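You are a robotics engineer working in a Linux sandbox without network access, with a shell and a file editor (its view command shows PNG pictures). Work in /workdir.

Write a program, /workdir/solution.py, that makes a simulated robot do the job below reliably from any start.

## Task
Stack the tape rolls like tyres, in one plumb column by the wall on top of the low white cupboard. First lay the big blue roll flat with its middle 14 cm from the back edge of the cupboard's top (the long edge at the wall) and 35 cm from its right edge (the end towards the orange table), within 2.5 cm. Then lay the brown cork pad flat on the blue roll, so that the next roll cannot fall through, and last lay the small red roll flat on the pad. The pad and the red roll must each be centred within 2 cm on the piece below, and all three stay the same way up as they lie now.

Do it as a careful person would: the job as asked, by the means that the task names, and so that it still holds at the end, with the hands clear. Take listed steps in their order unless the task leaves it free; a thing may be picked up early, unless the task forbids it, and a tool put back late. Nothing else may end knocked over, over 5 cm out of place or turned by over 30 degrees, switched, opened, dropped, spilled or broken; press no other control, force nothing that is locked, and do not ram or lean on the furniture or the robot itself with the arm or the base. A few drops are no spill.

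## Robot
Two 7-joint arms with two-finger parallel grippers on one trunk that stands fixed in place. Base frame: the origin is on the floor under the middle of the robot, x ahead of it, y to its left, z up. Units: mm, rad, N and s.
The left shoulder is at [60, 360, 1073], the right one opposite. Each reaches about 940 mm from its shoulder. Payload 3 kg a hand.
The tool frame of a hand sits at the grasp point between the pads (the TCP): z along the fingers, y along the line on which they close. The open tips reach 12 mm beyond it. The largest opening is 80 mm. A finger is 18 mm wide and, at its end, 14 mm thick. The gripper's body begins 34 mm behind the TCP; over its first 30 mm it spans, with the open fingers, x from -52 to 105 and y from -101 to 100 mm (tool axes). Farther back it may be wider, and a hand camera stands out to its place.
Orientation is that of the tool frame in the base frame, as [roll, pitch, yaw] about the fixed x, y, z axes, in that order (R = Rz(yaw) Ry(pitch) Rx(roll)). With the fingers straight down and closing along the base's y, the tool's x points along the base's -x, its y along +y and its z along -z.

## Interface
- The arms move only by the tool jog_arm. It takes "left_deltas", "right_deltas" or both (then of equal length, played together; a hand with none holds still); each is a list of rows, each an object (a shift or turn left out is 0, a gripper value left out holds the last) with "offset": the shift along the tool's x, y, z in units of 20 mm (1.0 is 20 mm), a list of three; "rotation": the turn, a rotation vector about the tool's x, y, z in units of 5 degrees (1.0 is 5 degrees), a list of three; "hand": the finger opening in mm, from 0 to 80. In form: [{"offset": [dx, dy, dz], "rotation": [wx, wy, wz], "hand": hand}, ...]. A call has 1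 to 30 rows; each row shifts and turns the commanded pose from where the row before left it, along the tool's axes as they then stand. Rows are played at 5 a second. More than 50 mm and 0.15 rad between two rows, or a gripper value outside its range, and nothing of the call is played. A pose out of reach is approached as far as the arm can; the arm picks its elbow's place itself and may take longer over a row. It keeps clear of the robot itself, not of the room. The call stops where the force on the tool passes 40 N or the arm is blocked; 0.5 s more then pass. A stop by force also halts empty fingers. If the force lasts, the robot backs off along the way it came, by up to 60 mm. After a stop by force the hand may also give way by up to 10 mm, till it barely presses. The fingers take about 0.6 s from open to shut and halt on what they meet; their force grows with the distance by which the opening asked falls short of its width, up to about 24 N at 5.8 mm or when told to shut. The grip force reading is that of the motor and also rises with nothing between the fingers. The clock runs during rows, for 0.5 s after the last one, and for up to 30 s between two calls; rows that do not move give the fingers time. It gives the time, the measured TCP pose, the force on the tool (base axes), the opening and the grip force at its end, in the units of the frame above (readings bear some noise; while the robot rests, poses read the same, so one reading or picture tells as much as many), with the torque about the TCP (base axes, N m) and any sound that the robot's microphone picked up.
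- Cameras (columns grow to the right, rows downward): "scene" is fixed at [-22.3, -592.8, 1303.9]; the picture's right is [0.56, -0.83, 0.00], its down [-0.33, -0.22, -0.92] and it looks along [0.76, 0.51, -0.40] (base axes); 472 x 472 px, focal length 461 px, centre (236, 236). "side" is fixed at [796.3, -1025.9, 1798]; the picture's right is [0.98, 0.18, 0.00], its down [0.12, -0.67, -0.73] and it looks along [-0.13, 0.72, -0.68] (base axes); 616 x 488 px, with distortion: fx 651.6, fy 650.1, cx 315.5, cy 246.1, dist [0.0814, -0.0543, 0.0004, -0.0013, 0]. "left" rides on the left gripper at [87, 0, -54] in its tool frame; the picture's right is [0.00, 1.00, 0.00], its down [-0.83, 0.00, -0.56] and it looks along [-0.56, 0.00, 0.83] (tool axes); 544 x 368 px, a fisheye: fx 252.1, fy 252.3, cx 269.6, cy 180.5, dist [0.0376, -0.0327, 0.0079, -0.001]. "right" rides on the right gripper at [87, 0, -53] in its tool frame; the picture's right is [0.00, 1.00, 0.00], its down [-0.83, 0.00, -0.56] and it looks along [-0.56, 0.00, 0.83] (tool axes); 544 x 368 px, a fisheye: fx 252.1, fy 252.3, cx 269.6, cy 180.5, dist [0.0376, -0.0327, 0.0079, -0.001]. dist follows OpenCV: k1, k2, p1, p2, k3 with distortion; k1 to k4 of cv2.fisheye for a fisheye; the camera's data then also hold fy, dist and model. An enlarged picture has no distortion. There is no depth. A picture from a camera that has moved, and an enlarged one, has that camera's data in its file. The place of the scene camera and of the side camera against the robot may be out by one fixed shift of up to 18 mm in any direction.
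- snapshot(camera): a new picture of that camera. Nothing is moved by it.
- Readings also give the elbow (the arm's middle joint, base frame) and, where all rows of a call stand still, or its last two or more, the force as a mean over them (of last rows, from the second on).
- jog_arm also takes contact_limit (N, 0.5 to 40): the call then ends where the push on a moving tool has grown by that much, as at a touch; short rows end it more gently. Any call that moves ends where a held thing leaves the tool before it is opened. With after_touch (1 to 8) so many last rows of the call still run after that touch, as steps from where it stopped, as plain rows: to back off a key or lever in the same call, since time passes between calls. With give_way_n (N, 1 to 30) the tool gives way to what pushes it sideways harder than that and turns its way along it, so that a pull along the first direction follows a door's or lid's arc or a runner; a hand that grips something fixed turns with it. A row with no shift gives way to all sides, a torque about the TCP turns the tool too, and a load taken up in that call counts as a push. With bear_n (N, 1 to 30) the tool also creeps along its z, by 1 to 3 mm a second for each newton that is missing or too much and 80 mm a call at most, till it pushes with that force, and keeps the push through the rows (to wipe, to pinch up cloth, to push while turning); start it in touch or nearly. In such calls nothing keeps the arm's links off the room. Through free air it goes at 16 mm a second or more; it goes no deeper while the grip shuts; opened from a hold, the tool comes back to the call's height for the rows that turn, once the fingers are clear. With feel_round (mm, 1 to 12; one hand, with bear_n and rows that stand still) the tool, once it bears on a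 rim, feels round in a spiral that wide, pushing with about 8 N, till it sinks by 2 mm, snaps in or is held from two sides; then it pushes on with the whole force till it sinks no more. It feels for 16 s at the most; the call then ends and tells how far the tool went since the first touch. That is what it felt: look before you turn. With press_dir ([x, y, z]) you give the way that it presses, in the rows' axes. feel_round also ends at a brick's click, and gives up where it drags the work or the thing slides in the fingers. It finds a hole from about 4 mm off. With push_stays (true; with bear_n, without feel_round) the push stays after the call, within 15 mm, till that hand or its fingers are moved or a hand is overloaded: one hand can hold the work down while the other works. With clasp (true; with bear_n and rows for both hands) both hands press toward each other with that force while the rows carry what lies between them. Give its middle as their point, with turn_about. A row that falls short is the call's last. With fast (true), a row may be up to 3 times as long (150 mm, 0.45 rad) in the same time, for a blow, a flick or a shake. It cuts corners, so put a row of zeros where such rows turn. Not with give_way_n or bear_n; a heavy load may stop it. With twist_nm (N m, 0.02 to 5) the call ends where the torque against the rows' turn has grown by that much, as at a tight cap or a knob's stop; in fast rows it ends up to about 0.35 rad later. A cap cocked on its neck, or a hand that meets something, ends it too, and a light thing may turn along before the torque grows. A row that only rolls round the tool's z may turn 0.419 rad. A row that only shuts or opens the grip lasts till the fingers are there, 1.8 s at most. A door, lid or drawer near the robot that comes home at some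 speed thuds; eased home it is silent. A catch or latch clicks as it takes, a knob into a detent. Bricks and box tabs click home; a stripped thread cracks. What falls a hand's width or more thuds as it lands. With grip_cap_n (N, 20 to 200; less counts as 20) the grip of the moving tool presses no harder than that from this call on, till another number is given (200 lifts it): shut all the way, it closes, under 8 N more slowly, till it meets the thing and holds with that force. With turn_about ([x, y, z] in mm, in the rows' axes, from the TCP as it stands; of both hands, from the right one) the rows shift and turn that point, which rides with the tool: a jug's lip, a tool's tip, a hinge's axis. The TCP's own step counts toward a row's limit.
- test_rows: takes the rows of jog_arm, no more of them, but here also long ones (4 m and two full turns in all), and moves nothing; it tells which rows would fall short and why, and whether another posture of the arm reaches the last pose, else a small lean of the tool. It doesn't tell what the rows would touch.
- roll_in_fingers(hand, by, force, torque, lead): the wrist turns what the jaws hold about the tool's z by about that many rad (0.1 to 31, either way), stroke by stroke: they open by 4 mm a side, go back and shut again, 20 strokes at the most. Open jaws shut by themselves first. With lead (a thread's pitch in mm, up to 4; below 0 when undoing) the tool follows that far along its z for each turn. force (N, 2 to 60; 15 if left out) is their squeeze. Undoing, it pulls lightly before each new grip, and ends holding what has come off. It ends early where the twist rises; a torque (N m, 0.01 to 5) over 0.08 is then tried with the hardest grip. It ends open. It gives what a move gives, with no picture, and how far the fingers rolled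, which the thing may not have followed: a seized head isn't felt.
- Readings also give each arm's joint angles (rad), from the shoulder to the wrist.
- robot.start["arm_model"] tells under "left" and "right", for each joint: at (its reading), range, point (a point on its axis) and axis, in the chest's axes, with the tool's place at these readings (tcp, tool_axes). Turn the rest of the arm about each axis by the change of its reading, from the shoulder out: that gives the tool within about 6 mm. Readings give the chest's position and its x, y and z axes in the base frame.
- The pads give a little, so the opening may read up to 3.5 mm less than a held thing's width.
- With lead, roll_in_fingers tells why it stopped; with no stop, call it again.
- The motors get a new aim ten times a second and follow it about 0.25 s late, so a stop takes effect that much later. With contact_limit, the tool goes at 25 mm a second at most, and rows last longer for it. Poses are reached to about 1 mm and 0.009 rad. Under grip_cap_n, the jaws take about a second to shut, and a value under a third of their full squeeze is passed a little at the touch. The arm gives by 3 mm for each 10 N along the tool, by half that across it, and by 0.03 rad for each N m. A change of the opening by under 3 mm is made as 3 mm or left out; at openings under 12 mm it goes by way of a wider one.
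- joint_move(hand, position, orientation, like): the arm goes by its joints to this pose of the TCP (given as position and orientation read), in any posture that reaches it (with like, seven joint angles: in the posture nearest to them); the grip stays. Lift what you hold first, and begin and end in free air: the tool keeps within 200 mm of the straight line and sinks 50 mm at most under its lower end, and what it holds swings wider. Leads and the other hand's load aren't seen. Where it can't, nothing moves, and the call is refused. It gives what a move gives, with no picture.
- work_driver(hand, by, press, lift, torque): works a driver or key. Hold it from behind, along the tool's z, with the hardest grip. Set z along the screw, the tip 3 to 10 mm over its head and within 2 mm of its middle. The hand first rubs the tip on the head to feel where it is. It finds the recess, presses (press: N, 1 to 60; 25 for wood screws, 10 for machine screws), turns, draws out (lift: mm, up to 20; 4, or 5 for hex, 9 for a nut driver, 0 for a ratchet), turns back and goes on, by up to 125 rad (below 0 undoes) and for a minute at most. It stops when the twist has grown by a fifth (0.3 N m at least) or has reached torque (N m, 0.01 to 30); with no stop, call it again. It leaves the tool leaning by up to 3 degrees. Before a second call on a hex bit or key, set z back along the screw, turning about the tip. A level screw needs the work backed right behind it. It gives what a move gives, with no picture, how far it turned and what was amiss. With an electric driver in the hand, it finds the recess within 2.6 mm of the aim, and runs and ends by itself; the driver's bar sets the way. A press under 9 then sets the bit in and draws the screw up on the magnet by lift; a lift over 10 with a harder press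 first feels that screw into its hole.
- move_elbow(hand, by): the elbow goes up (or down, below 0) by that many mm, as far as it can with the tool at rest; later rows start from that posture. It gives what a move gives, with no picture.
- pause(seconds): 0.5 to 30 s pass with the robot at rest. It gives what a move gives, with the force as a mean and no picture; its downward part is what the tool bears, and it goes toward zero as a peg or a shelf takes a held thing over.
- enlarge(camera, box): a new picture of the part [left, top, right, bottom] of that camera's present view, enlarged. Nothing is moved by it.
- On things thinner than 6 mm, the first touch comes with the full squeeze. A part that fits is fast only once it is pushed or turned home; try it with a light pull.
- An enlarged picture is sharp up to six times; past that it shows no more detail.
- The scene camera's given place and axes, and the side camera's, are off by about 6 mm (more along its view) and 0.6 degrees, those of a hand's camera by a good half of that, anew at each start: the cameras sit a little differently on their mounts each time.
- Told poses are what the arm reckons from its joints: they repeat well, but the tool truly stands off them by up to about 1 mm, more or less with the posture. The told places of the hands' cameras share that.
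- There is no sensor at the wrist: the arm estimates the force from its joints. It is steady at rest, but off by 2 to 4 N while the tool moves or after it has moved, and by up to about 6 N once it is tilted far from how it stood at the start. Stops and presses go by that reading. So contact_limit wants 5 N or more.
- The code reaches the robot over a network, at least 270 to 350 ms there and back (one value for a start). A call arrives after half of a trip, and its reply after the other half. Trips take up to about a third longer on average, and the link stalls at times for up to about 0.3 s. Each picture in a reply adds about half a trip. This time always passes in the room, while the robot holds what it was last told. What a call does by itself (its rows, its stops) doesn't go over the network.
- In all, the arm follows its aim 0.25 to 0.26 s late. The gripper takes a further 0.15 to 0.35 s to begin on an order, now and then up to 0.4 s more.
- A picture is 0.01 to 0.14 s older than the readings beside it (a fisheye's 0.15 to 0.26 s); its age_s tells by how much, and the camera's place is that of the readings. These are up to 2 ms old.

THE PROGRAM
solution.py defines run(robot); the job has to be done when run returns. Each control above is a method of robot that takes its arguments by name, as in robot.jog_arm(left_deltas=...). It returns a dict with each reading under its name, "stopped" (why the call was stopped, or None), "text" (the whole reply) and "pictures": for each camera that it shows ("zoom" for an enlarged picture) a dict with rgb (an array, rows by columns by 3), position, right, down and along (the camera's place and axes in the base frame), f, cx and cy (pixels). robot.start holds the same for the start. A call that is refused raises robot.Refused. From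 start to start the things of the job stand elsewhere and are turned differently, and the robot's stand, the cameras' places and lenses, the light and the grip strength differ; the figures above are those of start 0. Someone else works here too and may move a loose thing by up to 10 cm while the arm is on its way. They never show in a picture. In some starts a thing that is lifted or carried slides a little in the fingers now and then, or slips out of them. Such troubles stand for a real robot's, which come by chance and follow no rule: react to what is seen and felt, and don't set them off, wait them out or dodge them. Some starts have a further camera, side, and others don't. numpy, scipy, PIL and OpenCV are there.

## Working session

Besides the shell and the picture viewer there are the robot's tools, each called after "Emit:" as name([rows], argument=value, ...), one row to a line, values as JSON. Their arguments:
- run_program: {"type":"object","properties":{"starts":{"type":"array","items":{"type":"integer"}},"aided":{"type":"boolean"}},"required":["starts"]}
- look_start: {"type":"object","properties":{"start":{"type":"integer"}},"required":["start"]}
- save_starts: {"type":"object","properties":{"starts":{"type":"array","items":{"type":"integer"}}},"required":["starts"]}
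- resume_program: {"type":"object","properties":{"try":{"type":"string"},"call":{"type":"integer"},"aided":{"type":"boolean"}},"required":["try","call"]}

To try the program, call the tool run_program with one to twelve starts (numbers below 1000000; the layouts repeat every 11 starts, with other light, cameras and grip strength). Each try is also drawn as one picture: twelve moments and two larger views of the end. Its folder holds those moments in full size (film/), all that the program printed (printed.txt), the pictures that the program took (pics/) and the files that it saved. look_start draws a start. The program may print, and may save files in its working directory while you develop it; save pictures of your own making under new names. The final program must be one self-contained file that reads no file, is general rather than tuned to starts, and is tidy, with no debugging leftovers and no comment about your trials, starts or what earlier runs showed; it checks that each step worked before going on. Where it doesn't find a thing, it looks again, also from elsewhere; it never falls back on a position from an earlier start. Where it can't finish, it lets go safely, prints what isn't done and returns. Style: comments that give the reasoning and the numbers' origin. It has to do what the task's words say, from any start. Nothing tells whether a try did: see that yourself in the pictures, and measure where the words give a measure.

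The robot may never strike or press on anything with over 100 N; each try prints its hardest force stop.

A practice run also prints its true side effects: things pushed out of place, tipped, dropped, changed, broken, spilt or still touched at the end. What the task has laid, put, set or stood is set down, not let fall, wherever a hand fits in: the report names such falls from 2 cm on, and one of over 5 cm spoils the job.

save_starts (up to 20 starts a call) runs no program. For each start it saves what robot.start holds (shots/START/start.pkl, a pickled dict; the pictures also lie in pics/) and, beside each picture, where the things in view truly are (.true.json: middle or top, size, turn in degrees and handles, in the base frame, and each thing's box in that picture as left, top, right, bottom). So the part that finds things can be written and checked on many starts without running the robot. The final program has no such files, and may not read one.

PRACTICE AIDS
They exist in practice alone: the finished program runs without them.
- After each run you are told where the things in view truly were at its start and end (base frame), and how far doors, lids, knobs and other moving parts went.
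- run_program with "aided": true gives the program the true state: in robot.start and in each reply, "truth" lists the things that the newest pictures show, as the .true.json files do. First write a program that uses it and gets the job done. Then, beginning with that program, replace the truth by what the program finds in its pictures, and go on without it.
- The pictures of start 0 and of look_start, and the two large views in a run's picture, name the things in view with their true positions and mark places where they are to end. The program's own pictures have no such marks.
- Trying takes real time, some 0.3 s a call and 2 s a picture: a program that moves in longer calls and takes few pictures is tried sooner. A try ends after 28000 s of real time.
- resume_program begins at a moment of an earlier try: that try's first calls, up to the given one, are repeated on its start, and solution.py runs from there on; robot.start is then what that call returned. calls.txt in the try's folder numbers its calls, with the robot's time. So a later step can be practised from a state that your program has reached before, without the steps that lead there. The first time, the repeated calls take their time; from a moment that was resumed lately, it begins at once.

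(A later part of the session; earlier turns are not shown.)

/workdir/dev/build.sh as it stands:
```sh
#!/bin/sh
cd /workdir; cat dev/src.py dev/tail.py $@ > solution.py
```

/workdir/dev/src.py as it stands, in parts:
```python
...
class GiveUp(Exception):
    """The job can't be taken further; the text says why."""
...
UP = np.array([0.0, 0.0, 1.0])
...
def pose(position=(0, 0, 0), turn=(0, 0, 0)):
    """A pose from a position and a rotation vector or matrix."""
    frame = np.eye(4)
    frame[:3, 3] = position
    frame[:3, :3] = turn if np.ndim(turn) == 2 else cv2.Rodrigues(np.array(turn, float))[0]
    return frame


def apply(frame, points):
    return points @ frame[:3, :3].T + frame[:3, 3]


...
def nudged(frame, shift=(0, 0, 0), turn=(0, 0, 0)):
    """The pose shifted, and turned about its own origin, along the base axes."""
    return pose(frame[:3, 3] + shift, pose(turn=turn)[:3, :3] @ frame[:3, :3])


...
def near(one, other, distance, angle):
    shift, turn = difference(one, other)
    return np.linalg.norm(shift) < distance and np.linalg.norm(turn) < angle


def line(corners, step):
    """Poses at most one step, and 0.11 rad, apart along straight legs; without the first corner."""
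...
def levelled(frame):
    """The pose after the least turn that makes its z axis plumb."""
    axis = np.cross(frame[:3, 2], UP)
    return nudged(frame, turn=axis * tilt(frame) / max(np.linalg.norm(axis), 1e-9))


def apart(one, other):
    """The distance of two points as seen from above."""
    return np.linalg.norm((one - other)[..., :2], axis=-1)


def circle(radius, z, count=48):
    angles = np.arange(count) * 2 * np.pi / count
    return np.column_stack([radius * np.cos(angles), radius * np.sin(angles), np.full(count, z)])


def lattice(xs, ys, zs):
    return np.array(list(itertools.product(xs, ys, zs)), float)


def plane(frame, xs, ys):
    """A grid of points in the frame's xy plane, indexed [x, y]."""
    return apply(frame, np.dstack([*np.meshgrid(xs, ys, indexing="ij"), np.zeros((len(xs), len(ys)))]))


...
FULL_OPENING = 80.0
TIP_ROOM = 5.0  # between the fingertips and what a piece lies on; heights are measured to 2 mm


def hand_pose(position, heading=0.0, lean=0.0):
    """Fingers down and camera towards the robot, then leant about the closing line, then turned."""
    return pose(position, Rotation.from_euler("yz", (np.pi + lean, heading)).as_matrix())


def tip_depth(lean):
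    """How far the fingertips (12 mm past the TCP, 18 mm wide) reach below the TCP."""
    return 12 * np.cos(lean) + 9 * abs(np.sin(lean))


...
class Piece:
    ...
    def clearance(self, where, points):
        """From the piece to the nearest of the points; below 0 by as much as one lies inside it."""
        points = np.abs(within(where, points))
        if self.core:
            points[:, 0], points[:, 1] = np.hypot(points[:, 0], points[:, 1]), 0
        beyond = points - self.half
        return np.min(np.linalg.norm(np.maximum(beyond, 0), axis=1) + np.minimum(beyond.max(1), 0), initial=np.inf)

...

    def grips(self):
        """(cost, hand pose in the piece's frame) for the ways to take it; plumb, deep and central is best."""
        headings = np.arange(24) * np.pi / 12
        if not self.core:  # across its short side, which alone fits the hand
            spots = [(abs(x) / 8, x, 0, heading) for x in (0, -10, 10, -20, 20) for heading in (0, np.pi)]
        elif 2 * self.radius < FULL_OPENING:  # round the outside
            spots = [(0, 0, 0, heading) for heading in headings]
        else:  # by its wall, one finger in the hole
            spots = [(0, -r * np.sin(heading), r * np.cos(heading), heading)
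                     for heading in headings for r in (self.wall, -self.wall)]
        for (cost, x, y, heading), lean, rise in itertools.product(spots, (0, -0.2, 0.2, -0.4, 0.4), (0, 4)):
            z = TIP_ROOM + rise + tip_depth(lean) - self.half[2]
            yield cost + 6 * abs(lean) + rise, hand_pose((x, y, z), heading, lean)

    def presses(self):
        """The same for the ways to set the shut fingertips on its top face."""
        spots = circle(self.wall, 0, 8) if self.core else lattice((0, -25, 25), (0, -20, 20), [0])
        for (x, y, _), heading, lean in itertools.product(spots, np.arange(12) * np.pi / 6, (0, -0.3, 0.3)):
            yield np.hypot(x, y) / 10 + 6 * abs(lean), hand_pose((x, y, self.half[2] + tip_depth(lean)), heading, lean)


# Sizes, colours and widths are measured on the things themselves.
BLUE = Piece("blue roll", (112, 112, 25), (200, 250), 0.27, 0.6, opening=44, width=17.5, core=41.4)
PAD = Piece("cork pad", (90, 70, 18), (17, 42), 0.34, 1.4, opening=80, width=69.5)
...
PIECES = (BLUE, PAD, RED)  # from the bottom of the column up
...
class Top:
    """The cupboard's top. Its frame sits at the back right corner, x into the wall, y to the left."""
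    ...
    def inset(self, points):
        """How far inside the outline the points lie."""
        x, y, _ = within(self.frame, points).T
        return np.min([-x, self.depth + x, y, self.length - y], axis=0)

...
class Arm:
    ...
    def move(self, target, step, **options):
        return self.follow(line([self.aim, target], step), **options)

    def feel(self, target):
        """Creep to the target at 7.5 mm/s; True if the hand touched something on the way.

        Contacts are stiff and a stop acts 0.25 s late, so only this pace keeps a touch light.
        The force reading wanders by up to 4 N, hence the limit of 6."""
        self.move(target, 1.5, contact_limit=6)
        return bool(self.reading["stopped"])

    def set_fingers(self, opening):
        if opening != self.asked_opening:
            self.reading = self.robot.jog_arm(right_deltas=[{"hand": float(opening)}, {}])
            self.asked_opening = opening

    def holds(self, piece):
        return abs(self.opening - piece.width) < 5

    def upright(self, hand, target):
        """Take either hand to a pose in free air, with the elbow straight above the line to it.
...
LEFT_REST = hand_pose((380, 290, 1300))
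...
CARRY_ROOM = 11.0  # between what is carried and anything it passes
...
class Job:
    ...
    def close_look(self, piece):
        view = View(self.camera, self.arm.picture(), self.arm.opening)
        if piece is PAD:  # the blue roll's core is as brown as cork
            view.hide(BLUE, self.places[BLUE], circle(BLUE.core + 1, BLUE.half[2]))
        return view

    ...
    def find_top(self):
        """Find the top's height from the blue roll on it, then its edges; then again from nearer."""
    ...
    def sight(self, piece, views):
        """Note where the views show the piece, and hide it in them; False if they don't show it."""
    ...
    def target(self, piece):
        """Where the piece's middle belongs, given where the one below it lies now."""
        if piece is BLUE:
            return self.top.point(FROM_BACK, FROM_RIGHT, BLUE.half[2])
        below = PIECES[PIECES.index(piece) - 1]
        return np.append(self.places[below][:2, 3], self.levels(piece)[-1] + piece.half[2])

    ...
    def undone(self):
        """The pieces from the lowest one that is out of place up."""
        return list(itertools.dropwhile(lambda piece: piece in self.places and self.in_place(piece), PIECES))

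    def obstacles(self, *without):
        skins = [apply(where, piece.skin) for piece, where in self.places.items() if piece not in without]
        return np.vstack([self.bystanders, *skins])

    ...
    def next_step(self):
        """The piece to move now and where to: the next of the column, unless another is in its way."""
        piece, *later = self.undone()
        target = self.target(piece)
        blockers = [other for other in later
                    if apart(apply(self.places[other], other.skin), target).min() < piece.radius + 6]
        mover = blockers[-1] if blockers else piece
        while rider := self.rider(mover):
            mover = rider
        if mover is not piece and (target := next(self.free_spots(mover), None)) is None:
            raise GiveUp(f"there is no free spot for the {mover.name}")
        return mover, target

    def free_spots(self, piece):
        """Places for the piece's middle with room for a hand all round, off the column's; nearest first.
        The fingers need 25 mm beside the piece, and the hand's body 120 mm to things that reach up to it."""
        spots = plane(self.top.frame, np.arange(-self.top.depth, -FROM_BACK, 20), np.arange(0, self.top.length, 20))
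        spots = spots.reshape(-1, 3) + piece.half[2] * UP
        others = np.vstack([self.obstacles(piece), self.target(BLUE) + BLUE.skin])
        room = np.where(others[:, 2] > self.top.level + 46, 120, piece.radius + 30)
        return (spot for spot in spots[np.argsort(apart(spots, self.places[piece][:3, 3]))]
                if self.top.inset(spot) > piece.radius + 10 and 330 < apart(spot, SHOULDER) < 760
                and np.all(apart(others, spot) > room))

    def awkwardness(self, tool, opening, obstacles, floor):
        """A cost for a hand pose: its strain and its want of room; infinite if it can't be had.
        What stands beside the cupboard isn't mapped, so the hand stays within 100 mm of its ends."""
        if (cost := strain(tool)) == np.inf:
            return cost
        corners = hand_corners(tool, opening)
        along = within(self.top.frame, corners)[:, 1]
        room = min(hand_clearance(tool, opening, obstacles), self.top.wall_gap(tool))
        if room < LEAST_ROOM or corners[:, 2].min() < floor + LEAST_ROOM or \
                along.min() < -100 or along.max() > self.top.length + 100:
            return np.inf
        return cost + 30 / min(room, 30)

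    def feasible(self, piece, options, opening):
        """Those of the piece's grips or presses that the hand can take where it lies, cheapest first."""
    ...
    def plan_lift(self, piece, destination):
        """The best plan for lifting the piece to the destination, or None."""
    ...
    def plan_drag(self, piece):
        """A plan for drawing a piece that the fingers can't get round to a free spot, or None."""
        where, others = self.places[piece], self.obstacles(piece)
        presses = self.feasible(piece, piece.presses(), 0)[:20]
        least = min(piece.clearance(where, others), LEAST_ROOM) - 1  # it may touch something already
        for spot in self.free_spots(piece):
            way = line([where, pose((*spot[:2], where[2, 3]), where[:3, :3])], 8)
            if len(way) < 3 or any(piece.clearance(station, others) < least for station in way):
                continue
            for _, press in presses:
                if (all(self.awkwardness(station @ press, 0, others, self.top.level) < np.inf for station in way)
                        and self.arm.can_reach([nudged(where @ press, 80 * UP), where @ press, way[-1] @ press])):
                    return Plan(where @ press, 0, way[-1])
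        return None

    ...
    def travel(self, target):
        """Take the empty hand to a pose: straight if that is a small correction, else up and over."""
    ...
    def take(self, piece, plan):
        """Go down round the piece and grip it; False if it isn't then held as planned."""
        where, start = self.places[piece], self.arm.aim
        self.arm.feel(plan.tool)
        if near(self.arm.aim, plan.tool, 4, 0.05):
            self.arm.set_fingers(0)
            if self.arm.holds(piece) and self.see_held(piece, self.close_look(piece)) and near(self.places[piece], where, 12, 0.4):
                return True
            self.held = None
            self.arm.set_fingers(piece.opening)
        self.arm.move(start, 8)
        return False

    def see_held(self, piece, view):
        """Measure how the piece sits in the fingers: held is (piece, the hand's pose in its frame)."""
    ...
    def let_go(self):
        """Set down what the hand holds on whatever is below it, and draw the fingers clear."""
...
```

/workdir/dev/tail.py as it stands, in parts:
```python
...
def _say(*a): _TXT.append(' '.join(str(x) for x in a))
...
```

```bash
cd /workdir; python3 - <<'E'
import re
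s=open('dev/src.py').read()
old=s[s.index("    def free_spots(self, piece):"):s.index("    def awkwardness(")]
new='''    def free_spots(self, piece):
        """Poses on the top, off the column's place, from which plumb fingers can take the piece with ease;
        nearest first."""
        where = levelled(self.places[piece])
        column = [self.target(BLUE) + BLUE.skin + rise * UP for rise in (0, PAD.height) if piece is not BLUE]
        others = np.vstack([self.obstacles(piece), *column])
        grips = [grip for cost, grip in piece.grips() if cost == 0]
        spots = plane(self.top.frame, np.arange(-self.top.depth, 0, 20), np.arange(0, self.top.length, 20))
        spots = spots.reshape(-1, 3) + piece.half[2] * UP
        for spot in spots[np.argsort(apart(spots, where[:3, 3]))]:
            there = pose(spot, where[:3, :3])
            if self.top.inset(spot) > piece.radius + 10 and piece.clearance(there, others) > 2 * CARRY_ROOM and any(
                    self.awkwardness(there @ grip, piece.opening, others, self.top.level) < 4 for grip in grips):
                yield there

'''
s=s.replace(old,new)
s=s.replace('''        if mover is not piece and (target := next(self.free_spots(mover), None)) is None:
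            raise GiveUp(f"there is no free spot for the {mover.name}")
        return mover, target
''','''        if mover is piece:
            return piece, target
        for there in self.free_spots(mover):
            return mover, there[:3, 3]
        raise GiveUp(f"there is no free spot for the {mover.name}")
''')
s=s.replace('''        for spot in self.free_spots(piece):
            way = line([where, pose((*spot[:2], where[2, 3]), where[:3, :3])], 8)
''','''        for there in self.free_spots(piece):
            way = line([where, pose((*there[:2, 3], where[2, 3]), where[:3, :3])], 8)
''')
s=s.replace('''            if self.arm.holds(piece) and self.see_held(piece, self.close_look(piece)) and near(self.places[piece], where, 12, 0.4):
                return True
''','''            held = self.arm.holds(piece) and self.see_held(piece, self.close_look(piece))
            if held and near(self.places[piece], where, 12, 0.4):
                return True
''')
open('dev/src.py','w').write(s)
E
python3 - <<'E'
import json,glob
for k in range(11):
    f=glob.glob(f'/workdir/shots/{k}/pics/*scene*.true.json')
    T={}
    for g in glob.glob(f'/workdir/shots/{k}/pics/*.true.json'):
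        d=json.load(open(g))
        for t in (d if isinstance(d,list) else d.get('things',d)): T[t['name']]=t
    if k==0: print(json.dumps(T)[:2500])
    print(k,{n:(t.get('centre') or t.get('top'),round(t.get('yaw',0))) for n,t in T.items() if any(w in n for w in('tape','cork','stamp','templ','cupb','cab'))})
E
```

```text
{"masking tape": {"name": "masking tape", "centre": [651.0, -256.0, 812.0], "size": [112.0, 112.0, 25.0], "yaw": 92.0, "tilt": 0, "foot_top_z": [800.0, 825.0], "box": [27, 141, 75, 201]}, "cupboard top": {"name": "cupboard top", "top": [748.0, -60.0, 800.0], "size": [790.0, 390.0], "yaw": -90.0}, "cork pad": {"name": "cork pad", "centre": [679.0, -129.0, 809.0], "size": [90.0, 70.0, 18.0], "yaw": 161.0, "tilt": 0, "foot_top_z": [800.0, 818.0], "box": [81, 155, 120, 211]}, "insulating tape": {"name": "insulating tape", "centre": [634.0, 15.0, 809.0], "size": [62.0, 62.0, 19.0], "yaw": -59.0, "tilt": 0, "foot_top_z": [800.0, 819.0], "box": [145, 138, 188, 182]}, "square plywood template": {"name": "square plywood template", "centre": [675.0, 164.0, 802.0], "size": [170.0, 170.0, 4.0], "yaw": -97.0, "tilt": 0, "foot_top_z": [800.0, 804.0], "box": [211, 124, 331, 226]}, "rubber stamp": {"name": "rubber stamp", "centre": [848.0, -380.0, 839.0], "size": [62.0, 32.0, 78.0], "yaw": -90.0, "tilt": 0, "foot_top_z": [800.0, 878.0], "handles": [[848.0, -380.0, 861.0]], "box": [36, 229, 68, 264]}, "chequered paper square": {"name": "chequered paper square", "centre": [455.0, -695.0, 760.0], "corners": [[546.0, -774.0, 760.0], [534.0, -604.0, 760.0], [364.0, -616.0, 761.0], [376.0, -786.0, 760.0]], "top_z": 761.0, "own_corners": [[364.0, -616.0, 761.0], [376.0, -786.0, 760.0], [546.0, -774.0, 760.0], [534.0, -604.0, 760.0]], "lies_open": 1.0}, "top left parts cabinet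 drawer": {"name": "top left parts cabinet drawer", "centre": [851.0, -644.0, 1008.0], "handles": [[768.0, -644.0, 1023.0]], "moves": "slides", "axis": [-1.0, 0.0, 0.0], "now": 0.0, "shut_open": [0.0, 125.0]}, "blue paper square": {"name": "blue paper square", "centre": [660.0, -690.0, 760.0], "corners": [[752.0, -613.0, 760.0], [583.0, -598.0, 760.0], [568.0, -767.0, 761.0], [737.0, -782.0, 761.0]], "top_z": 761.0, "own_corners": [[583.0, -598.0, 760.0], [568.0, -767.0, 761.0], [737.0, -782.0, 761.0], [752.0, -613.0, 760.0]], "lies_open": 1.0, "box": [-19, 137, 7, 193]}, "second left parts cabinet drawer": {"name": "second left parts cabinet drawer", "centre": [851.0, -644.0, 935.0], "handles": [[768.0, -644.0, 950.0]], "moves": "slides", "axis": [-1.0, 0.0, 0.0], "now": 0.0, "shut_open": [0.0, 125.0]}}
0 {'masking tape': ([651.0, -256.0, 812.0], 92), 'cupboard top': ([748.0, -60.0, 800.0], -90), 'cork pad': ([679.0, -129.0, 809.0], 161), 'insulating tape': ([634.0, 15.0, 809.0], -59), 'square plywood template': ([675.0, 164.0, 802.0], -97), 'rubber stamp': ([848.0, -380.0, 839.0], -90), 'top left parts cabinet drawer': ([851.0, -644.0, 1008.0], 0), 'second left parts cabinet drawer': ([851.0, -644.0, 935.0], 0)}
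1 {'masking tape': ([334.0, -367.0, 812.0], -16), 'cupboard top': ([448.0, -60.0, 800.0], -90), 'cork pad': ([352.0, -86.0, 809.0], 95), 'insulating tape': ([449.0, -238.0, 809.0], 153), 'top left parts cabinet drawer': ([551.0, -644.0, 1008.0], 0), 'second left parts cabinet drawer': ([551.0, -644.0, 935.0], 0), 'rubber stamp': ([548.0, -380.0, 839.0], -90), 'third left parts cabinet drawer': ([551.0, -644.0, 862.0], 0), 'square plywood template': ([375.0, 84.0, 802.0], -97), 'top second parts cabinet drawer': ([551.0, -741.0, 1008.0], 0), 'second second parts cabinet drawer': ([551.0, -741.0, 935.0], 0), 'bottom left parts cabinet drawer': ([551.0, -644.0, 789.0], 0), 'third second parts cabinet drawer': ([551.0, -741.0, 862.0], 0), 'bottom second parts cabinet drawer': ([551.0, -741.0, 789.0], 0), 'second third parts cabinet drawer': ([551.0, -838.0, 935.0], 0)}
2 {'masking tape': ([516.0, -364.0, 812.0], 176), 'cupboard top': ([648.0, -60.0, 800.0], -90), 'cork pad': ([582.0, -68.0, 809.0], 178), 'insulating tape': ([664.0, -261.0, 809.0], -3), 'square plywood template': ([575.0, 96.0, 802.0], -97), 'rubber stamp': ([748.0, -380.0, 839.0], -90), 'top left parts cabinet drawer': ([751.0, -644.0, 1008.0], 0), 'second left parts cabinet drawer': ([751.0, -644.0, 935.0], 0), 'third left parts cabinet drawer': ([751.0, -644.0, 862.0], 0)}
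3 {'masking tape': ([368.0, -418.0, 812.0], -90), 'cupboard top': ([448.0, -60.0, 800.0], -90), 'cork pad': ([415.0, -289.0, 809.0], 24), 'insulating tape': ([330.0, -171.0, 809.0], 127), 'top left parts cabinet drawer': ([551.0, -644.0, 1008.0], 0), 'second left parts cabinet drawer': ([551.0, -644.0, 935.0], 0), 'third left parts cabinet drawer': ([551.0, -644.0, 862.0], 0), 'top second parts cabinet drawer': ([551.0, -741.0, 1008.0], 0), 'second second parts cabinet drawer': ([551.0, -741.0, 935.0], 0), 'rubber stamp': ([548.0, -380.0, 839.0], -90), 'square plywood template': ([375.0, 57.0, 802.0], -97), 'bottom left parts cabinet drawer': ([551.0, -644.0, 789.0], 0), 'third second parts cabinet drawer': ([551.0, -741.0, 862.0], 0), 'bottom second parts cabinet drawer': ([551.0, -741.0, 789.0], 0), 'top third parts cabinet drawer': ([551.0, -838.0, 1008.0], 0)}
4 {'masking tape': ([375.0, -392.0, 812.0], -4), 'cupboard top': ([448.0, -110.0, 800.0], -90), 'cork pad': ([389.0, -257.0, 809.0], -76), 'insulating tape': ([362.0, -94.0, 809.0], -54), 'rubber stamp': ([548.0, -430.0, 839.0], -90), 'square plywood template': ([375.0, 72.0, 802.0], -97), 'top left parts cabinet drawer': ([551.0, -694.0, 1008.0], 0), 'second left parts cabinet drawer': ([551.0, -694.0, 935.0], 0), 'third left parts cabinet drawer': ([551.0, -694.0, 862.0], 0)}
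5 {'masking tape': ([514.0, -139.0, 812.0], 1), 'cupboard top': ([448.0, -60.0, 800.0], -90), 'cork pad': ([345.0, -64.0, 809.0], -114), 'insulating tape': ([450.0, 71.0, 809.0], 97), 'rubber stamp': ([548.0, -380.0, 839.0], -90), 'square plywood template': ([343.0, 235.0, 802.0], -97), 'top left parts cabinet drawer': ([551.0, -644.0, 1008.0], 0), 'second left parts cabinet drawer': ([551.0, -644.0, 935.0], 0), 'third left parts cabinet drawer': ([551.0, -644.0, 862.0], 0)}
6 {'masking tape': ([400.0, -342.0, 812.0], 90), 'cupboard top': ([498.0, -60.0, 800.0], -90), 'cork pad': ([436.0, -167.0, 809.0], 118), 'insulating tape': ([360.0, -55.0, 809.0], -72), 'rubber stamp': ([598.0, -380.0, 839.0], -90), 'top left parts cabinet drawer': ([601.0, -644.0, 1008.0], 0), 'second left parts cabinet drawer': ([601.0, -644.0, 935.0], 0), 'square plywood template': ([425.0, 174.0, 802.0], -97), 'third left parts cabinet drawer': ([601.0, -644.0, 862.0], 0), 'top second parts cabinet drawer': ([601.0, -741.0, 1008.0], 0), 'bottom left parts cabinet drawer': ([601.0, -644.0, 789.0], 0), 'second second parts cabinet drawer': ([601.0, -741.0, 935.0], 0)}
7 {'masking tape': ([477.0, -228.0, 812.0], -8), 'cupboard top': ([448.0, -110.0, 800.0], -90), 'cork pad': ([370.0, -54.0, 809.0], 92), 'insulating tape': ([357.0, 44.0, 809.0], -21), 'rubber stamp': ([548.0, -430.0, 839.0], -90), 'square plywood template': ([342.0, 185.0, 802.0], -97), 'top left parts cabinet drawer': ([551.0, -694.0, 1008.0], 0), 'second left parts cabinet drawer': ([551.0, -694.0, 935.0], 0), 'third left parts cabinet drawer': ([551.0, -694.0, 862.0], 0), 'top second parts cabinet drawer': ([551.0, -792.0, 1008.0], 0)}
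8 {'masking tape': ([346.0, -351.0, 812.0], -88), 'cupboard top': ([448.0, -60.0, 800.0], -90), 'cork pad': ([519.0, -239.0, 809.0], -76), 'insulating tape': ([328.0, -148.0, 809.0], -131), 'top left parts cabinet drawer': ([551.0, -644.0, 1008.0], 0), 'second left parts cabinet drawer': ([551.0, -644.0, 935.0], 0), 'third left parts cabinet drawer': ([551.0, -644.0, 862.0], 0), 'rubber stamp': ([548.0, -380.0, 839.0], -90), 'top second parts cabinet drawer': ([551.0, -741.0, 1008.0], 0), 'second second parts cabinet drawer': ([551.0, -741.0, 935.0], 0), 'bottom left parts cabinet drawer': ([551.0, -644.0, 789.0], 0), 'third second parts cabinet drawer': ([551.0, -741.0, 862.0], 0), 'square plywood template': ([375.0, 130.0, 802.0], -97), 'top third parts cabinet drawer': ([551.0, -838.0, 1008.0], 0), 'bottom second parts cabinet drawer': ([551.0, -741.0, 789.0], 0)}
9 {'masking tape': ([483.0, -464.0, 812.0], 89), 'cupboard top': ([498.0, -110.0, 800.0], -90), 'cork pad': ([422.0, -317.0, 809.0], -108), 'insulating tape': ([408.0, -114.0, 809.0], -170), 'square plywood template': ([425.0, 23.0, 802.0], -97), 'top left parts cabinet drawer': ([601.0, -694.0, 1008.0], 0), 'second left parts cabinet drawer': ([601.0, -694.0, 935.0], 0), 'rubber stamp': ([598.0, -430.0, 839.0], -90), 'third left parts cabinet drawer': ([601.0, -694.0, 862.0], 0), 'top second parts cabinet drawer': ([601.0, -792.0, 1008.0], 0), 'second second parts cabinet drawer': ([601.0, -792.0, 935.0], 0), 'bottom left parts cabinet drawer': ([601.0, -694.0, 789.0], 0)}
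10 {'masking tape': ([444.0, -246.0, 812.0], -20), 'cupboard top': ([448.0, -60.0, 800.0], -90), 'cork pad': ([322.0, -240.0, 809.0], 95), 'insulating tape': ([372.0, -107.0, 809.0], -17), 'rubber stamp': ([548.0, -380.0, 839.0], -90), 'square plywood template': ([375.0, 111.0, 802.0], -97), 'top left parts cabinet drawer': ([551.0, -644.0, 1008.0], 0), 'second left parts cabinet drawer': ([551.0, -644.0, 935.0], 0), 'third left parts cabinet drawer': ([551.0, -644.0, 862.0], 0), 'bottom left parts cabinet drawer': ([551.0, -644.0, 789.0], 0), 'top second parts cabinet drawer': ([551.0, -741.0, 1008.0], 0), 'second second parts cabinet drawer': ([551.0, -741.0, 935.0], 0), 'third second parts cabinet drawer': ([551.0, -741.0, 862.0], 0)}
```

```bash
cd /workdir; cat > dev/t_plan.py <<'E'
"""offline: planning coverage when pieces get moved by up to 100 mm"""
import sys,json,glob,time,collections,numpy as np
from multiprocessing import Pool
sys.path.insert(0,'/workdir/dev'); import src as S
np.set_printoptions(precision=0,suppress=True)
def truth(k):
    T={}
    for g in glob.glob(f'/workdir/shots/{k}/pics/*.true.json'):
        d=json.load(open(g))
        for t in (d if isinstance(d,list) else d.get('things',d)): T[t['name']]=t
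    return T
class FA:
    aim=S.hand_pose((400,-200,1150),lean=0.15)
    def can_reach(s,poses):
        r=[np.linalg.norm((S.apply(t,-210*S.UP)-S.SHOULDER)[:2]) for t in poses]
        return min(r)>285 and max(r)<800
def world(k):
    T=truth(k); j=S.Job.__new__(S.Job); j.arm=FA(); c=T['cupboard top']['top']
    j.top=S.Top(S.pose((c[0]+197,c[1]-400,800)),400,800); j.held=None
    j.places={p:S.pose(T[n]['centre'],np.radians(T[n]['yaw'])*S.UP) for p,n in zip(S.PIECES,('masking tape','cork pad','insulating tape'))}
    for p in S.PIECES: j.places[p][2,3]=800+p.half[2]
    t=T['square plywood template']; s=np.array(T['rubber stamp']['centre'])
    tpl=S.apply(S.pose(t['centre'],np.radians(t['yaw'])*S.UP),S.lattice(np.arange(-85,86,8.5),np.arange(-85,86,8.5),[2]))
    st=S.lattice(s[0]+np.arange(-28,29,8),s[1]+np.arange(-44,45,8),np.arange(804,905,12))
    j.bystanders=np.vstack([tpl,st]); j.real=np.vstack([tpl,S.lattice(s[0]+np.arange(-16,17,8),s[1]+np.arange(-31,32,8),[804,816])])
    return j
def shove(j,p,rng,dist):
    for _ in range(100):
        a=rng.uniform(0,2*np.pi); d=rng.uniform(*dist)
        w=S.nudged(j.places[p],(d*np.cos(a),d*np.sin(a),0),rng.uniform(-.4,.4)*S.UP)
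        o=np.vstack([j.real]+[S.apply(v,q.skin) for q,v in j.places.items() if q is not p])
        if j.top.inset(S.apply(w,p.corners)).min()>0 and p.clearance(w,o)>2:
            j.places[p]=w; return
def one(a):
    k,seed=a; rng=np.random.default_rng(seed*11+k); j=world(k); victim=S.PIECES[seed%3]; done=False; log=[]; t0=time.process_time(); worst=0
    try:
        for _ in range(S.MOST_STEPS):
            if not j.undone(): return k,seed,'ok',log,worst
            t=time.process_time(); p,dest=j.next_step()
            if p is victim and not done:
                shove(j,p,rng,(50,100)); done=True; log.append(f'moved {p.name} {j.places[p][:2,3]} h{np.degrees(np.arctan2(j.places[p][1,0],j.places[p][0,0])):.0f}')
            plan=j.plan_lift(p,dest) or j.plan_drag(p); worst=max(worst,time.process_time()-t)
            if plan is None: return k,seed,'no plan '+p.name,log,worst
            log.append(('drag ' if plan.opening==0 else '')+p.name[:4]+str(plan.end[:2,3])); j.places[p]=plan.end
        return k,seed,'too many',log,worst
    except S.GiveUp as e: return k,seed,str(e),log,worst
if __name__=='__main__':
    R=Pool().map(one,[(k,s) for k in range(11) for s in range(int(sys.argv[1]))])
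    print(collections.Counter(r[2] for r in R),'drags',sum(any('drag' in l for l in r[3]) for r in R),'steps',collections.Counter(len(r[3])-1 for r in R),'worst s',max(r[4] for r in R))
    for r in R:
        if r[2]!='ok' or len(r[3])>6: print(r[:4])
E
nproc; time python3 dev/t_plan.py 45 | cut -c1-230 | head -50
```

```text
2
Counter({'ok': 492, 'no plan cork pad': 3}) drags 16 steps Counter({3: 476, 4: 16, 1: 3}) worst s 0.8019380699999985
(8, 10, 'no plan cork pad', ['blue[ 505. -110.]', 'moved cork pad [ 607. -280.] h-86'])
(8, 34, 'no plan cork pad', ['blue[ 505. -110.]', 'moved cork pad [ 561. -303.] h-97'])
(8, 43, 'no plan cork pad', ['blue[ 505. -110.]', 'moved cork pad [ 575. -301.] h-86'])
real	4m34.288s
user	7m44.601s
sys	1m8.559s
```

```bash
cd /workdir; cat > dev/x_drag.py <<'E'


def do(self):
    self.arm.upright("left", LEFT_REST)
    self.find_top()
    key = round(self.top.frame[0, 3] / 50) * 50
    piece = PAD
    home = self.places[piece][:3, 3].copy()
    n = 0
    for rep in range(2):
      for opening in (0, 14):
        for lean in (0, -0.3, -0.6):
            where = self.places[piece]
            goal = home + (np.array([-35, 10, 0]) if n % 2 == 0 else np.array([10, -10, 0])); n += 1
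            tool = hand_pose(where[:3, 3] * (1, 1, 0) + (self.top.level + piece.height + tip_depth(lean)) * UP, 0.0, lean if key < 800 else -lean)
            self.arm.set_fingers(opening)
            self.travel(nudged(tool, 15 * UP))
            self.arm.move(nudged(tool, 5 * UP), 10)
            if self.arm.feel(nudged(tool, -5 * UP)):
                self.arm.move(nudged(self.arm.aim, (goal - where[:3, 3]) * (1, 1, 0)), 6, bear_n=6)
            self.let_go()
            self.sight(piece, [self.close_look(piece)])
            _say('  DRAG', opening, lean, 'miss', apart(self.places[piece][:3, 3], goal).round(0))
Job.do = do
E
sh dev/build.sh dev/x_drag.py; python3 -c "
import sys; sys.path.insert(0,'dev'); import src as S, numpy as np
print(S.hand_pose((0,0,0),0,0.3)[:3,2])"
```

```text
[-0.29552021  0.         -0.95533649]
```

Emit:
run_program(starts=[24,28], aided=true)

```text
start 24: the program ran to its end; ended at 158 s after 88 calls; force stops 0; side effects: none; picture: runs/012_start24/film.png
truly, at the start (base frame, mm): masking tape middle [516.0, -364.0, 812.0], turned 176.0 degrees; cupboard top top [648.0, -60.0, 800.0], turned -90.0 degrees; cork pad middle [582.0, -68.0, 809.0], turned 178.0 degrees; insulating tape middle [664.0, -261.0, 809.0], turned -3.0 degrees; square plywood template middle [575.0, 96.0, 802.0], turned -97.0 degrees; top left parts cabinet drawer middle [751.0, -644.0, 1008.0], slid to 0.0 (shut 0.0, open 125.0); second left parts cabinet drawer middle [751.0, -644.0, 935.0], slid to 0.0 (shut 0.0, open 125.0); rubber stamp middle [748.0, -380.0, 839.0], turned -90.0 degrees; blue paper square middle [560.0, -690.0, 760.0], its own corners [[483.0, -598.0, 760.0], [468.0, -767.0, 761.0], [637.0, -782.0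, 761.0], [652.0, -613.0, 760.0]], 100% lying open; chequered paper square middle [355.0, -695.0, 760.0], its own corners [[264.0, -616.0, 761.0], [276.0, -786.0, 760.0], [446.0, -774.0, 760.0], [434.0, -604.0, 760.0]], 100% lying open; third left parts cabinet drawer middle [751.0, -644.0, 862.0], slid to 0.0 (shut 0.0, open 125.0); top second parts cabinet drawer middle [751.0, -741.0, 1008.0], slid to 0.0 (shut 0.0, open 125.0); second second parts cabinet drawer middle [751.0, -741.0, 935.0], slid to 0.0 (shut 0.0, open 125.0); bottom left parts cabinet drawer middle [751.0, -644.0, 789.0], slid to 0.0 (shut 0.0, open 125.0)
truly, at the end (base frame, mm): masking tape middle [516.0, -364.0, 812.0], turned 176.0 degrees; cupboard top top [648.0, -60.0, 800.0], turned -90.0 degrees; cork pad middle [586.0, -78.0, 809.0], turned 179.0 degrees; insulating tape middle [664.0, -261.0, 809.0], turned -3.0 degrees; square plywood template middle [575.0, 96.0, 802.0], turned -97.0 degrees; rubber stamp middle [748.0, -380.0, 839.0], turned -90.0 degrees
truly, parts that move: top left parts cabinet drawer slides from 0 (shut) to 125 (open) mm: 0 at the start, 0 to 0 on the way, 0 at the end; second left parts cabinet drawer slides from 0 (shut) to 125 (open) mm: 0 at the start, 0 to 0 on the way, 0 at the end; third left parts cabinet drawer slides from 0 (shut) to 125 (open) mm: 0 at the start, 0 to 0 on the way, 0 at the end; top second parts cabinet drawer slides from 0 (shut) to 125 (open) mm: 0 at the start, 0 to 0 on the way, 0 at the end; second second parts cabinet drawer slides from 0 (shut) to 125 (open) mm: 0 at the start, 0 to 0 on the way, 0 at the end; bottom left parts cabinet drawer slides from 0 (shut) to 125 (open) mm: 0 at the start, 0 to 0 on the way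, 0 at the end
Done: the blue roll, the cork pad and the red roll stand in one column.
steps: []

start 28: the program ran to its end; ended at 158 s after 88 calls; force stops 2, the hardest at 40 N; side effects: none; picture: runs/012_start28/film.png
truly, at the start (base frame, mm): masking tape middle [400.0, -342.0, 812.0], turned 90.0 degrees; cupboard top top [498.0, -60.0, 800.0], turned -90.0 degrees; cork pad middle [436.0, -167.0, 809.0], turned 118.0 degrees; insulating tape middle [360.0, -55.0, 809.0], turned -72.0 degrees; rubber stamp middle [598.0, -380.0, 839.0], turned -90.0 degrees; top left parts cabinet drawer middle [601.0, -644.0, 1008.0], slid to 0.0 (shut 0.0, open 125.0); second left parts cabinet drawer middle [601.0, -644.0, 935.0], slid to 0.0 (shut 0.0, open 125.0); square plywood template middle [425.0, 174.0, 802.0], turned -97.0 degrees; third left parts cabinet drawer middle [601.0, -644.0, 862.0], slid to 0.0 (shut 0.0, open 125.0); bottom left parts cabinet drawer middle [601.0, -644.0, 789.0], slid to 0.0 (shut 0.0, open 125.0); blue paper square middle [410.0, -690.0, 760.0], its own corners [[333.0, -598.0, 760.0], [318.0, -767.0, 761.0], [487.0, -782.0, 761.0], [502.0, -613.0, 760.0]], 100% lying open; top second parts cabinet drawer middle [601.0, -741.0, 1008.0], slid to 0.0 (shut 0.0, open 125.0); second second parts cabinet drawer middle [601.0, -741.0, 935.0], slid to 0.0 (shut 0.0, open 125.0); third second parts cabinet drawer middle [601.0, -741.0, 862.0], slid to 0.0 (shut 0.0, open 125.0); chequered paper square middle [205.0, -695.0, 760.0], its own corners [[114.0, -616.0, 761.0], [126.0, -786.0, 760.0], [296.0, -774.0, 760.0], [284.0, -604.0, 760.0]], 100% lying open; bottom second parts cabinet drawer middle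 [601.0, -741.0, 789.0], slid to 0.0 (shut 0.0, open 125.0)
truly, at the end (base frame, mm): masking tape middle [400.0, -342.0, 812.0], turned 90.0 degrees; cupboard top top [498.0, -60.0, 800.0], turned -90.0 degrees; cork pad middle [426.0, -170.0, 809.0], turned 120.0 degrees; insulating tape middle [360.0, -55.0, 809.0], turned -72.0 degrees; rubber stamp middle [598.0, -380.0, 839.0], turned -90.0 degrees; square plywood template middle [425.0, 174.0, 802.0], turned -97.0 degrees
truly, parts that move: top left parts cabinet drawer slides from 0 (shut) to 125 (open) mm: 0 at the start, 0 to 0 on the way, 0 at the end; second left parts cabinet drawer slides from 0 (shut) to 125 (open) mm: 0 at the start, 0 to 0 on the way, 0 at the end; third left parts cabinet drawer slides from 0 (shut) to 125 (open) mm: 0 at the start, 0 to 0 on the way, 0 at the end; bottom left parts cabinet drawer slides from 0 (shut) to 125 (open) mm: 0 at the start, 0 to 0 on the way, 0 at the end; top second parts cabinet drawer slides from 0 (shut) to 125 (open) mm: 0 at the start, 0 to 0 on the way, 0 at the end; second second parts cabinet drawer slides from 0 (shut) to 125 (open) mm: 0 at the start, 0 to 0 on the way, 0 at the end; third second parts cabinet drawer slides from 0 (shut) to 125 (open) mm: 0 at the start, 0 to 0 on the way, 0 at the end; bottom second parts cabinet drawer slides from 0 (shut) to 125 (open) mm: 0 at the start, 0 to 0 on the way, 0 at the end
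Done: the blue roll, the cork pad and the red roll stand in one column.
steps: []
```

```bash
cd /workdir; for s in 24 28; do grep "DRAG\|passed its\|Refused\|fell" runs/012_start$s/trace.txt | cut -c1-150; done
```

```text
  DRAG 0 0 miss 3.0
  DRAG 0 -0.3 miss 4.0
  DRAG 0 -0.6 miss 46.0
  DRAG 14 0 miss 45.0
  DRAG 14 -0.3 miss 0.0
  DRAG 14 -0.6 miss 5.0
  DRAG 0 0 miss 3.0
  DRAG 0 -0.3 miss 3.0
  DRAG 0 -0.6 miss 7.0
  DRAG 14 0 miss 8.0
  DRAG 14 -0.3 miss 1.0
  DRAG 14 -0.6 miss 6.0
  DRAG 0 0 miss 6.0
  DRAG 0 -0.3 miss 8.0
  DRAG 0 -0.6 miss 8.0
      36 jog_arm 8 t 66.5 [425.2, -167.2, 829.1] F [0.2, 1.3, 1.0] w 13.8 q3 0.478 STOP stopped in row 6 (right hand): the force on the tool passed it
  DRAG 14 0 miss 29.0
  DRAG 14 -0.3 miss 4.0
  DRAG 14 -0.6 miss 15.0
  DRAG 0 0 miss 4.0
  DRAG 0 -0.3 miss 29.0
  DRAG 0 -0.6 miss 5.0
      74 jog_arm 8 t 134.7 [404.7, -158.0, 829.3] F [0.4, 0.3, -0.6] w 14.0 q3 0.546 STOP stopped in row 2 (right hand): the force on the tool passed 
  DRAG 14 0 miss 45.0
  DRAG 14 -0.3 miss 3.0
  DRAG 14 -0.6 miss 19.0
```

```bash
cd /workdir; grep -B7 "DRAG.*miss 4[56]\|DRAG 0 -0.3 miss 29" runs/012_start24/trace.txt runs/012_start28/trace.txt -h | grep -v snapshot | cut -c1-170
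```

```text
      27 jog_arm 1 t 48.5 [588.5, -76.7, 836.9] F [-0.5, -1.0, -0.6] w 0.0 q3 0.091 
      28 jog_arm 7 t 50.6 [588.7, -76.7, 832.3] F [-1.9, -1.4, -0.2] w 0.0 q3 0.091 STOP stopped in row 6 (right hand): the force on the tool changed by as much as was as
      29 jog_arm 8 t 53.0 [545.7, -59.0, 832.3] F [0.5, -1.3, -0.8] w 0.0 q3 0.112 
      30 jog_arm 4 t 54.6 [545.8, -59.7, 861.8] F [0.1, -1.4, -1.6] w 0.0 q3 0.115 
    locate cork pad False
  sight [0.3s] cork pad False [589.  -77.1 806.7] h178 t0
  DRAG 0 -0.6 miss 46.0
--
      33 jog_arm 15 t 61.0 [588.9, -76.5, 843.1] F [1.3, -0.4, -1.2] w 14.0 q3 0.054 
      34 jog_arm 1 t 62.0 [588.7, -76.6, 832.8] F [1.8, -0.4, 0.1] w 14.0 q3 0.052 
      35 jog_arm 7 t 64.1 [588.9, -76.5, 829.4] F [2.1, -0.4, -0.4] w 14.0 q3 0.051 STOP stopped in row 6 (right hand): the force on the tool changed by as much as was as
      36 jog_arm 1 t 65.1 [591.3, -79.1, 829.4] F [0.1, 1.6, 4.8] w 13.8 q3 0.051 
      37 jog_arm 4 t 66.8 [591.2, -80.1, 856.6] F [1.7, -1.2, -1.0] w 14.0 q3 0.054 
  sight [0.1s] cork pad True [550.1 -62.2 806.8] h178 t0
  DRAG 14 0 miss 45.0
--
      58 jog_arm 12 t 106.5 [402.1, -160.1, 845.5] F [1.2, -0.1, 0.4] w 0.0 q3 0.991 stops so far: 1, the hardest at 40 N
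      59 jog_arm 1 t 107.5 [402.2, -160.8, 835.0] F [0.1, 0.4, 1.7] w 0.0 q3 0.951 stops so far: 1, the hardest at 40 N
      60 jog_arm 7 t 109.3 [401.9, -160.7, 831.9] F [-0.6, 0.9, 1.3] w 0.0 q3 0.941 STOP stopped in row 4 (right hand): the force on the tool changed by as much as was as
      61 jog_arm 8 t 111.8 [444.0, -178.8, 831.7] F [0.2, 1.2, -0.1] w 0.0 q3 0.881 stops so far: 1, the hardest at 40 N
      62 jog_arm 4 t 113.5 [444.3, -178.8, 861.9] F [1.0, -0.2, -1.2] w 0.0 q3 1.0 stops so far: 1, the hardest at 40 N
  sight [0.1s] cork pad True [ 417.5 -165.2  808.5] h120 t0
  DRAG 0 -0.3 miss 29.0
--
      71 jog_arm 15 t 130.3 [403.0, -157.5, 845.2] F [0.8, 1.2, 0.6] w 14.0 q3 0.595 stops so far: 1, the hardest at 40 N
      72 jog_arm 1 t 131.3 [402.9, -157.3, 835.8] F [-0.5, 0.3, -0.5] w 14.0 q3 0.571 stops so far: 1, the hardest at 40 N
      73 jog_arm 7 t 133.5 [402.6, -157.3, 829.1] F [0.1, -0.4, 1.2] w 14.0 q3 0.548 STOP stopped in row 7 (right hand): the force on the tool changed by as much as was a
      74 jog_arm 8 t 134.7 [404.7, -158.0, 829.3] F [0.4, 0.3, -0.6] w 14.0 q3 0.546 STOP stopped in row 2 (right hand): the force on the tool passed its limit at 40 N (t
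      75 jog_arm 4 t 136.4 [404.3, -157.6, 859.0] F [0.8, 0.7, -1.1] w 14.0 q3 0.613 stops so far: 2, the hardest at 40 N
  sight [0.1s] cork pad True [ 402.7 -158.4  807.8] h120 t0
  DRAG 14 0 miss 45.0
```

```bash
cd /workdir; python3 - <<'E'
s=open('dev/src.py').read()
old=s[s.index("        spots = circle(self.wall, 0, 8) if self.core"):s.index("# Sizes, colours and widths")]
new='''        spots = circle(self.wall, 0, 8) if self.core else lattice((0, -32, 32), (0, -22, 22), [0])
        for (x, y, _), heading, lean in itertools.product(spots, np.arange(12) * np.pi / 6, (0, -0.3, 0.3, -0.6, 0.6)):
            yield np.hypot(x, y) / 10 + 6 * abs(lean), hand_pose((x, y, self.half[2] + tip_depth(lean)), heading, lean)


'''
s=s.replace(old,new)
open('dev/src.py','w').write(s)
E
cat > /tmp/t3.py <<'E'
import sys; sys.path.insert(0,'/workdir/dev')
import t_plan as T
for a in [(8,10),(8,34),(8,43)]: print(T.one(a))
E
python3 /tmp/t3.py; awk 'length>120' dev/src.py
```

```text
(8, 10, 'no plan cork pad', ['blue[ 505. -110.]', 'moved cork pad [ 607. -280.] h-86'], 0.6893209900000001)
(8, 34, 'no plan cork pad', ['blue[ 505. -110.]', 'moved cork pad [ 561. -303.] h-97'], 0.698180969)
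(8, 43, 'no plan cork pad', ['blue[ 505. -110.]', 'moved cork pad [ 575. -301.] h-86'], 0.7120150300000003)
```

```bash
cd /workdir; cat > /tmp/t4.py <<'E'
import sys; sys.path.insert(0,'/workdir/dev')
import t_plan as T, src as S, numpy as np
for xy,h in [((607,-280),-86),((561,-303),-97),((575,-301),-86)]:
    j=T.world(8); j.places[S.BLUE][:2,3]=(505,-110); j.places[S.PAD]=S.pose((*xy,809),np.radians(h)*S.UP)
    pr=j.feasible(S.PAD,S.PAD.presses(),0); sp=list(j.free_spots(S.PAD))
    print(len(pr),[(round(c,1),(j.places[S.PAD]@g)[:3,3],(j.places[S.PAD]@g)[:3,2].round(1)*10) for c,g in pr[:3]],len(sp),[s[:2,3] for s in sp[:6]])
E
python3 /tmp/t4.py
```

```text
0 [] 45 [array([ 465., -260.]), array([ 465., -240.]), array([ 445., -280.]), array([ 445., -260.]), array([ 445., -240.]), array([ 425., -280.])]
0 [] 43 [array([ 485., -260.]), array([ 485., -240.]), array([ 465., -260.]), array([ 465., -240.]), array([ 445., -260.]), array([ 445., -240.])]
0 [] 45 [array([ 465., -260.]), array([ 465., -240.]), array([ 445., -280.]), array([ 445., -260.]), array([ 445., -240.]), array([ 425., -280.])]
```

```bash
cd /workdir; python3 - <<'E'
s=open('dev/src.py').read()
old=s[s.index("    def grips(self):"):s.index("# Sizes, colours and widths")]
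new='''    def grips(self):
        """(cost, hand pose in the piece's frame) for the ways to take it; plumb, deep and central is best."""
        if not self.core:  # across its short side, which alone fits the hand
            spots = [(abs(x) / 8, x, 0, heading) for x in (0, -10, 10, -20, 20) for heading in (0, np.pi)]
        elif 2 * self.radius < FULL_OPENING:  # round the outside
            spots = [(0, 0, 0, heading) for heading in HEADINGS]
        else:  # by its wall, one finger in the hole
            spots = [(0, -r * np.sin(heading), r * np.cos(heading), heading)
                     for heading in HEADINGS for r in (self.wall, -self.wall)]
        for (cost, x, y, heading), lean, rise in itertools.product(spots, (0, -0.2, 0.2, -0.4, 0.4), (0, 4)):
            z = TIP_ROOM + rise + tip_depth(lean) - self.half[2]
            yield cost + 6 * abs(lean) + rise, hand_pose((x, y, z), heading, lean)

    def presses(self):
        """The same for the ways to set the shut fingertips on its top face."""
        spots = circle(self.wall, 0, 8) if self.core else lattice((0, -37, 37), (0, -27, 27), [0])
        for (x, y, _), heading, lean in itertools.product(spots, HEADINGS, (0, -0.25, 0.25, -0.5, 0.5)):
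            yield np.hypot(x, y) / 10 + 6 * abs(lean), hand_pose((x, y, self.half[2] + tip_depth(lean)), heading, lean)


'''
s=s.replace(old,new)
s=s.replace('''TIP_ROOM = 5.0  # between the fingertips and what a piece lies on; heights are measured to 2 mm
''','''TIP_ROOM = 5.0  # between the fingertips and what a piece lies on; heights are measured to 2 mm
HEADINGS = np.radians(np.arange(0, 360, 15))  # the turns of the hand that are tried
''')
open('dev/src.py','w').write(s)
E
python3 /tmp/t4.py;python3 /tmp/t3.py; awk 'length>120' dev/src.py
```

```text
0 [] 45 [array([ 465., -260.]), array([ 465., -240.]), array([ 445., -280.]), array([ 445., -260.]), array([ 445., -240.]), array([ 425., -280.])]
1 [(np.float64(15.1), array([ 539., -263.,  833.]), array([ 3., -4., -9.]))] 43 [array([ 485., -260.]), array([ 485., -240.]), array([ 465., -260.]), array([ 465., -240.]), array([ 445., -260.]), array([ 445., -240.])]
0 [] 45 [array([ 465., -260.]), array([ 465., -240.]), array([ 445., -280.]), array([ 445., -260.]), array([ 445., -240.]), array([ 425., -280.])]
(8, 10, 'no plan cork pad', ['blue[ 505. -110.]', 'moved cork pad [ 607. -280.] h-86'], 1.1350794400000002)
(8, 34, 'ok', ['blue[ 505. -110.]', 'moved cork pad [ 561. -303.] h-97', 'drag cork[ 485. -260.]', 'cork[ 505. -110.]', 'red [ 505. -110.]'], 0.8615866190000001)
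(8, 43, 'no plan cork pad', ['blue[ 505. -110.]', 'moved cork pad [ 575. -301.] h-86'], 1.1708934299999996)
```

```bash
cd /workdir; sh dev/build.sh; cp dev/src.py dev/src_v2.py
```

```text
(no output)
```

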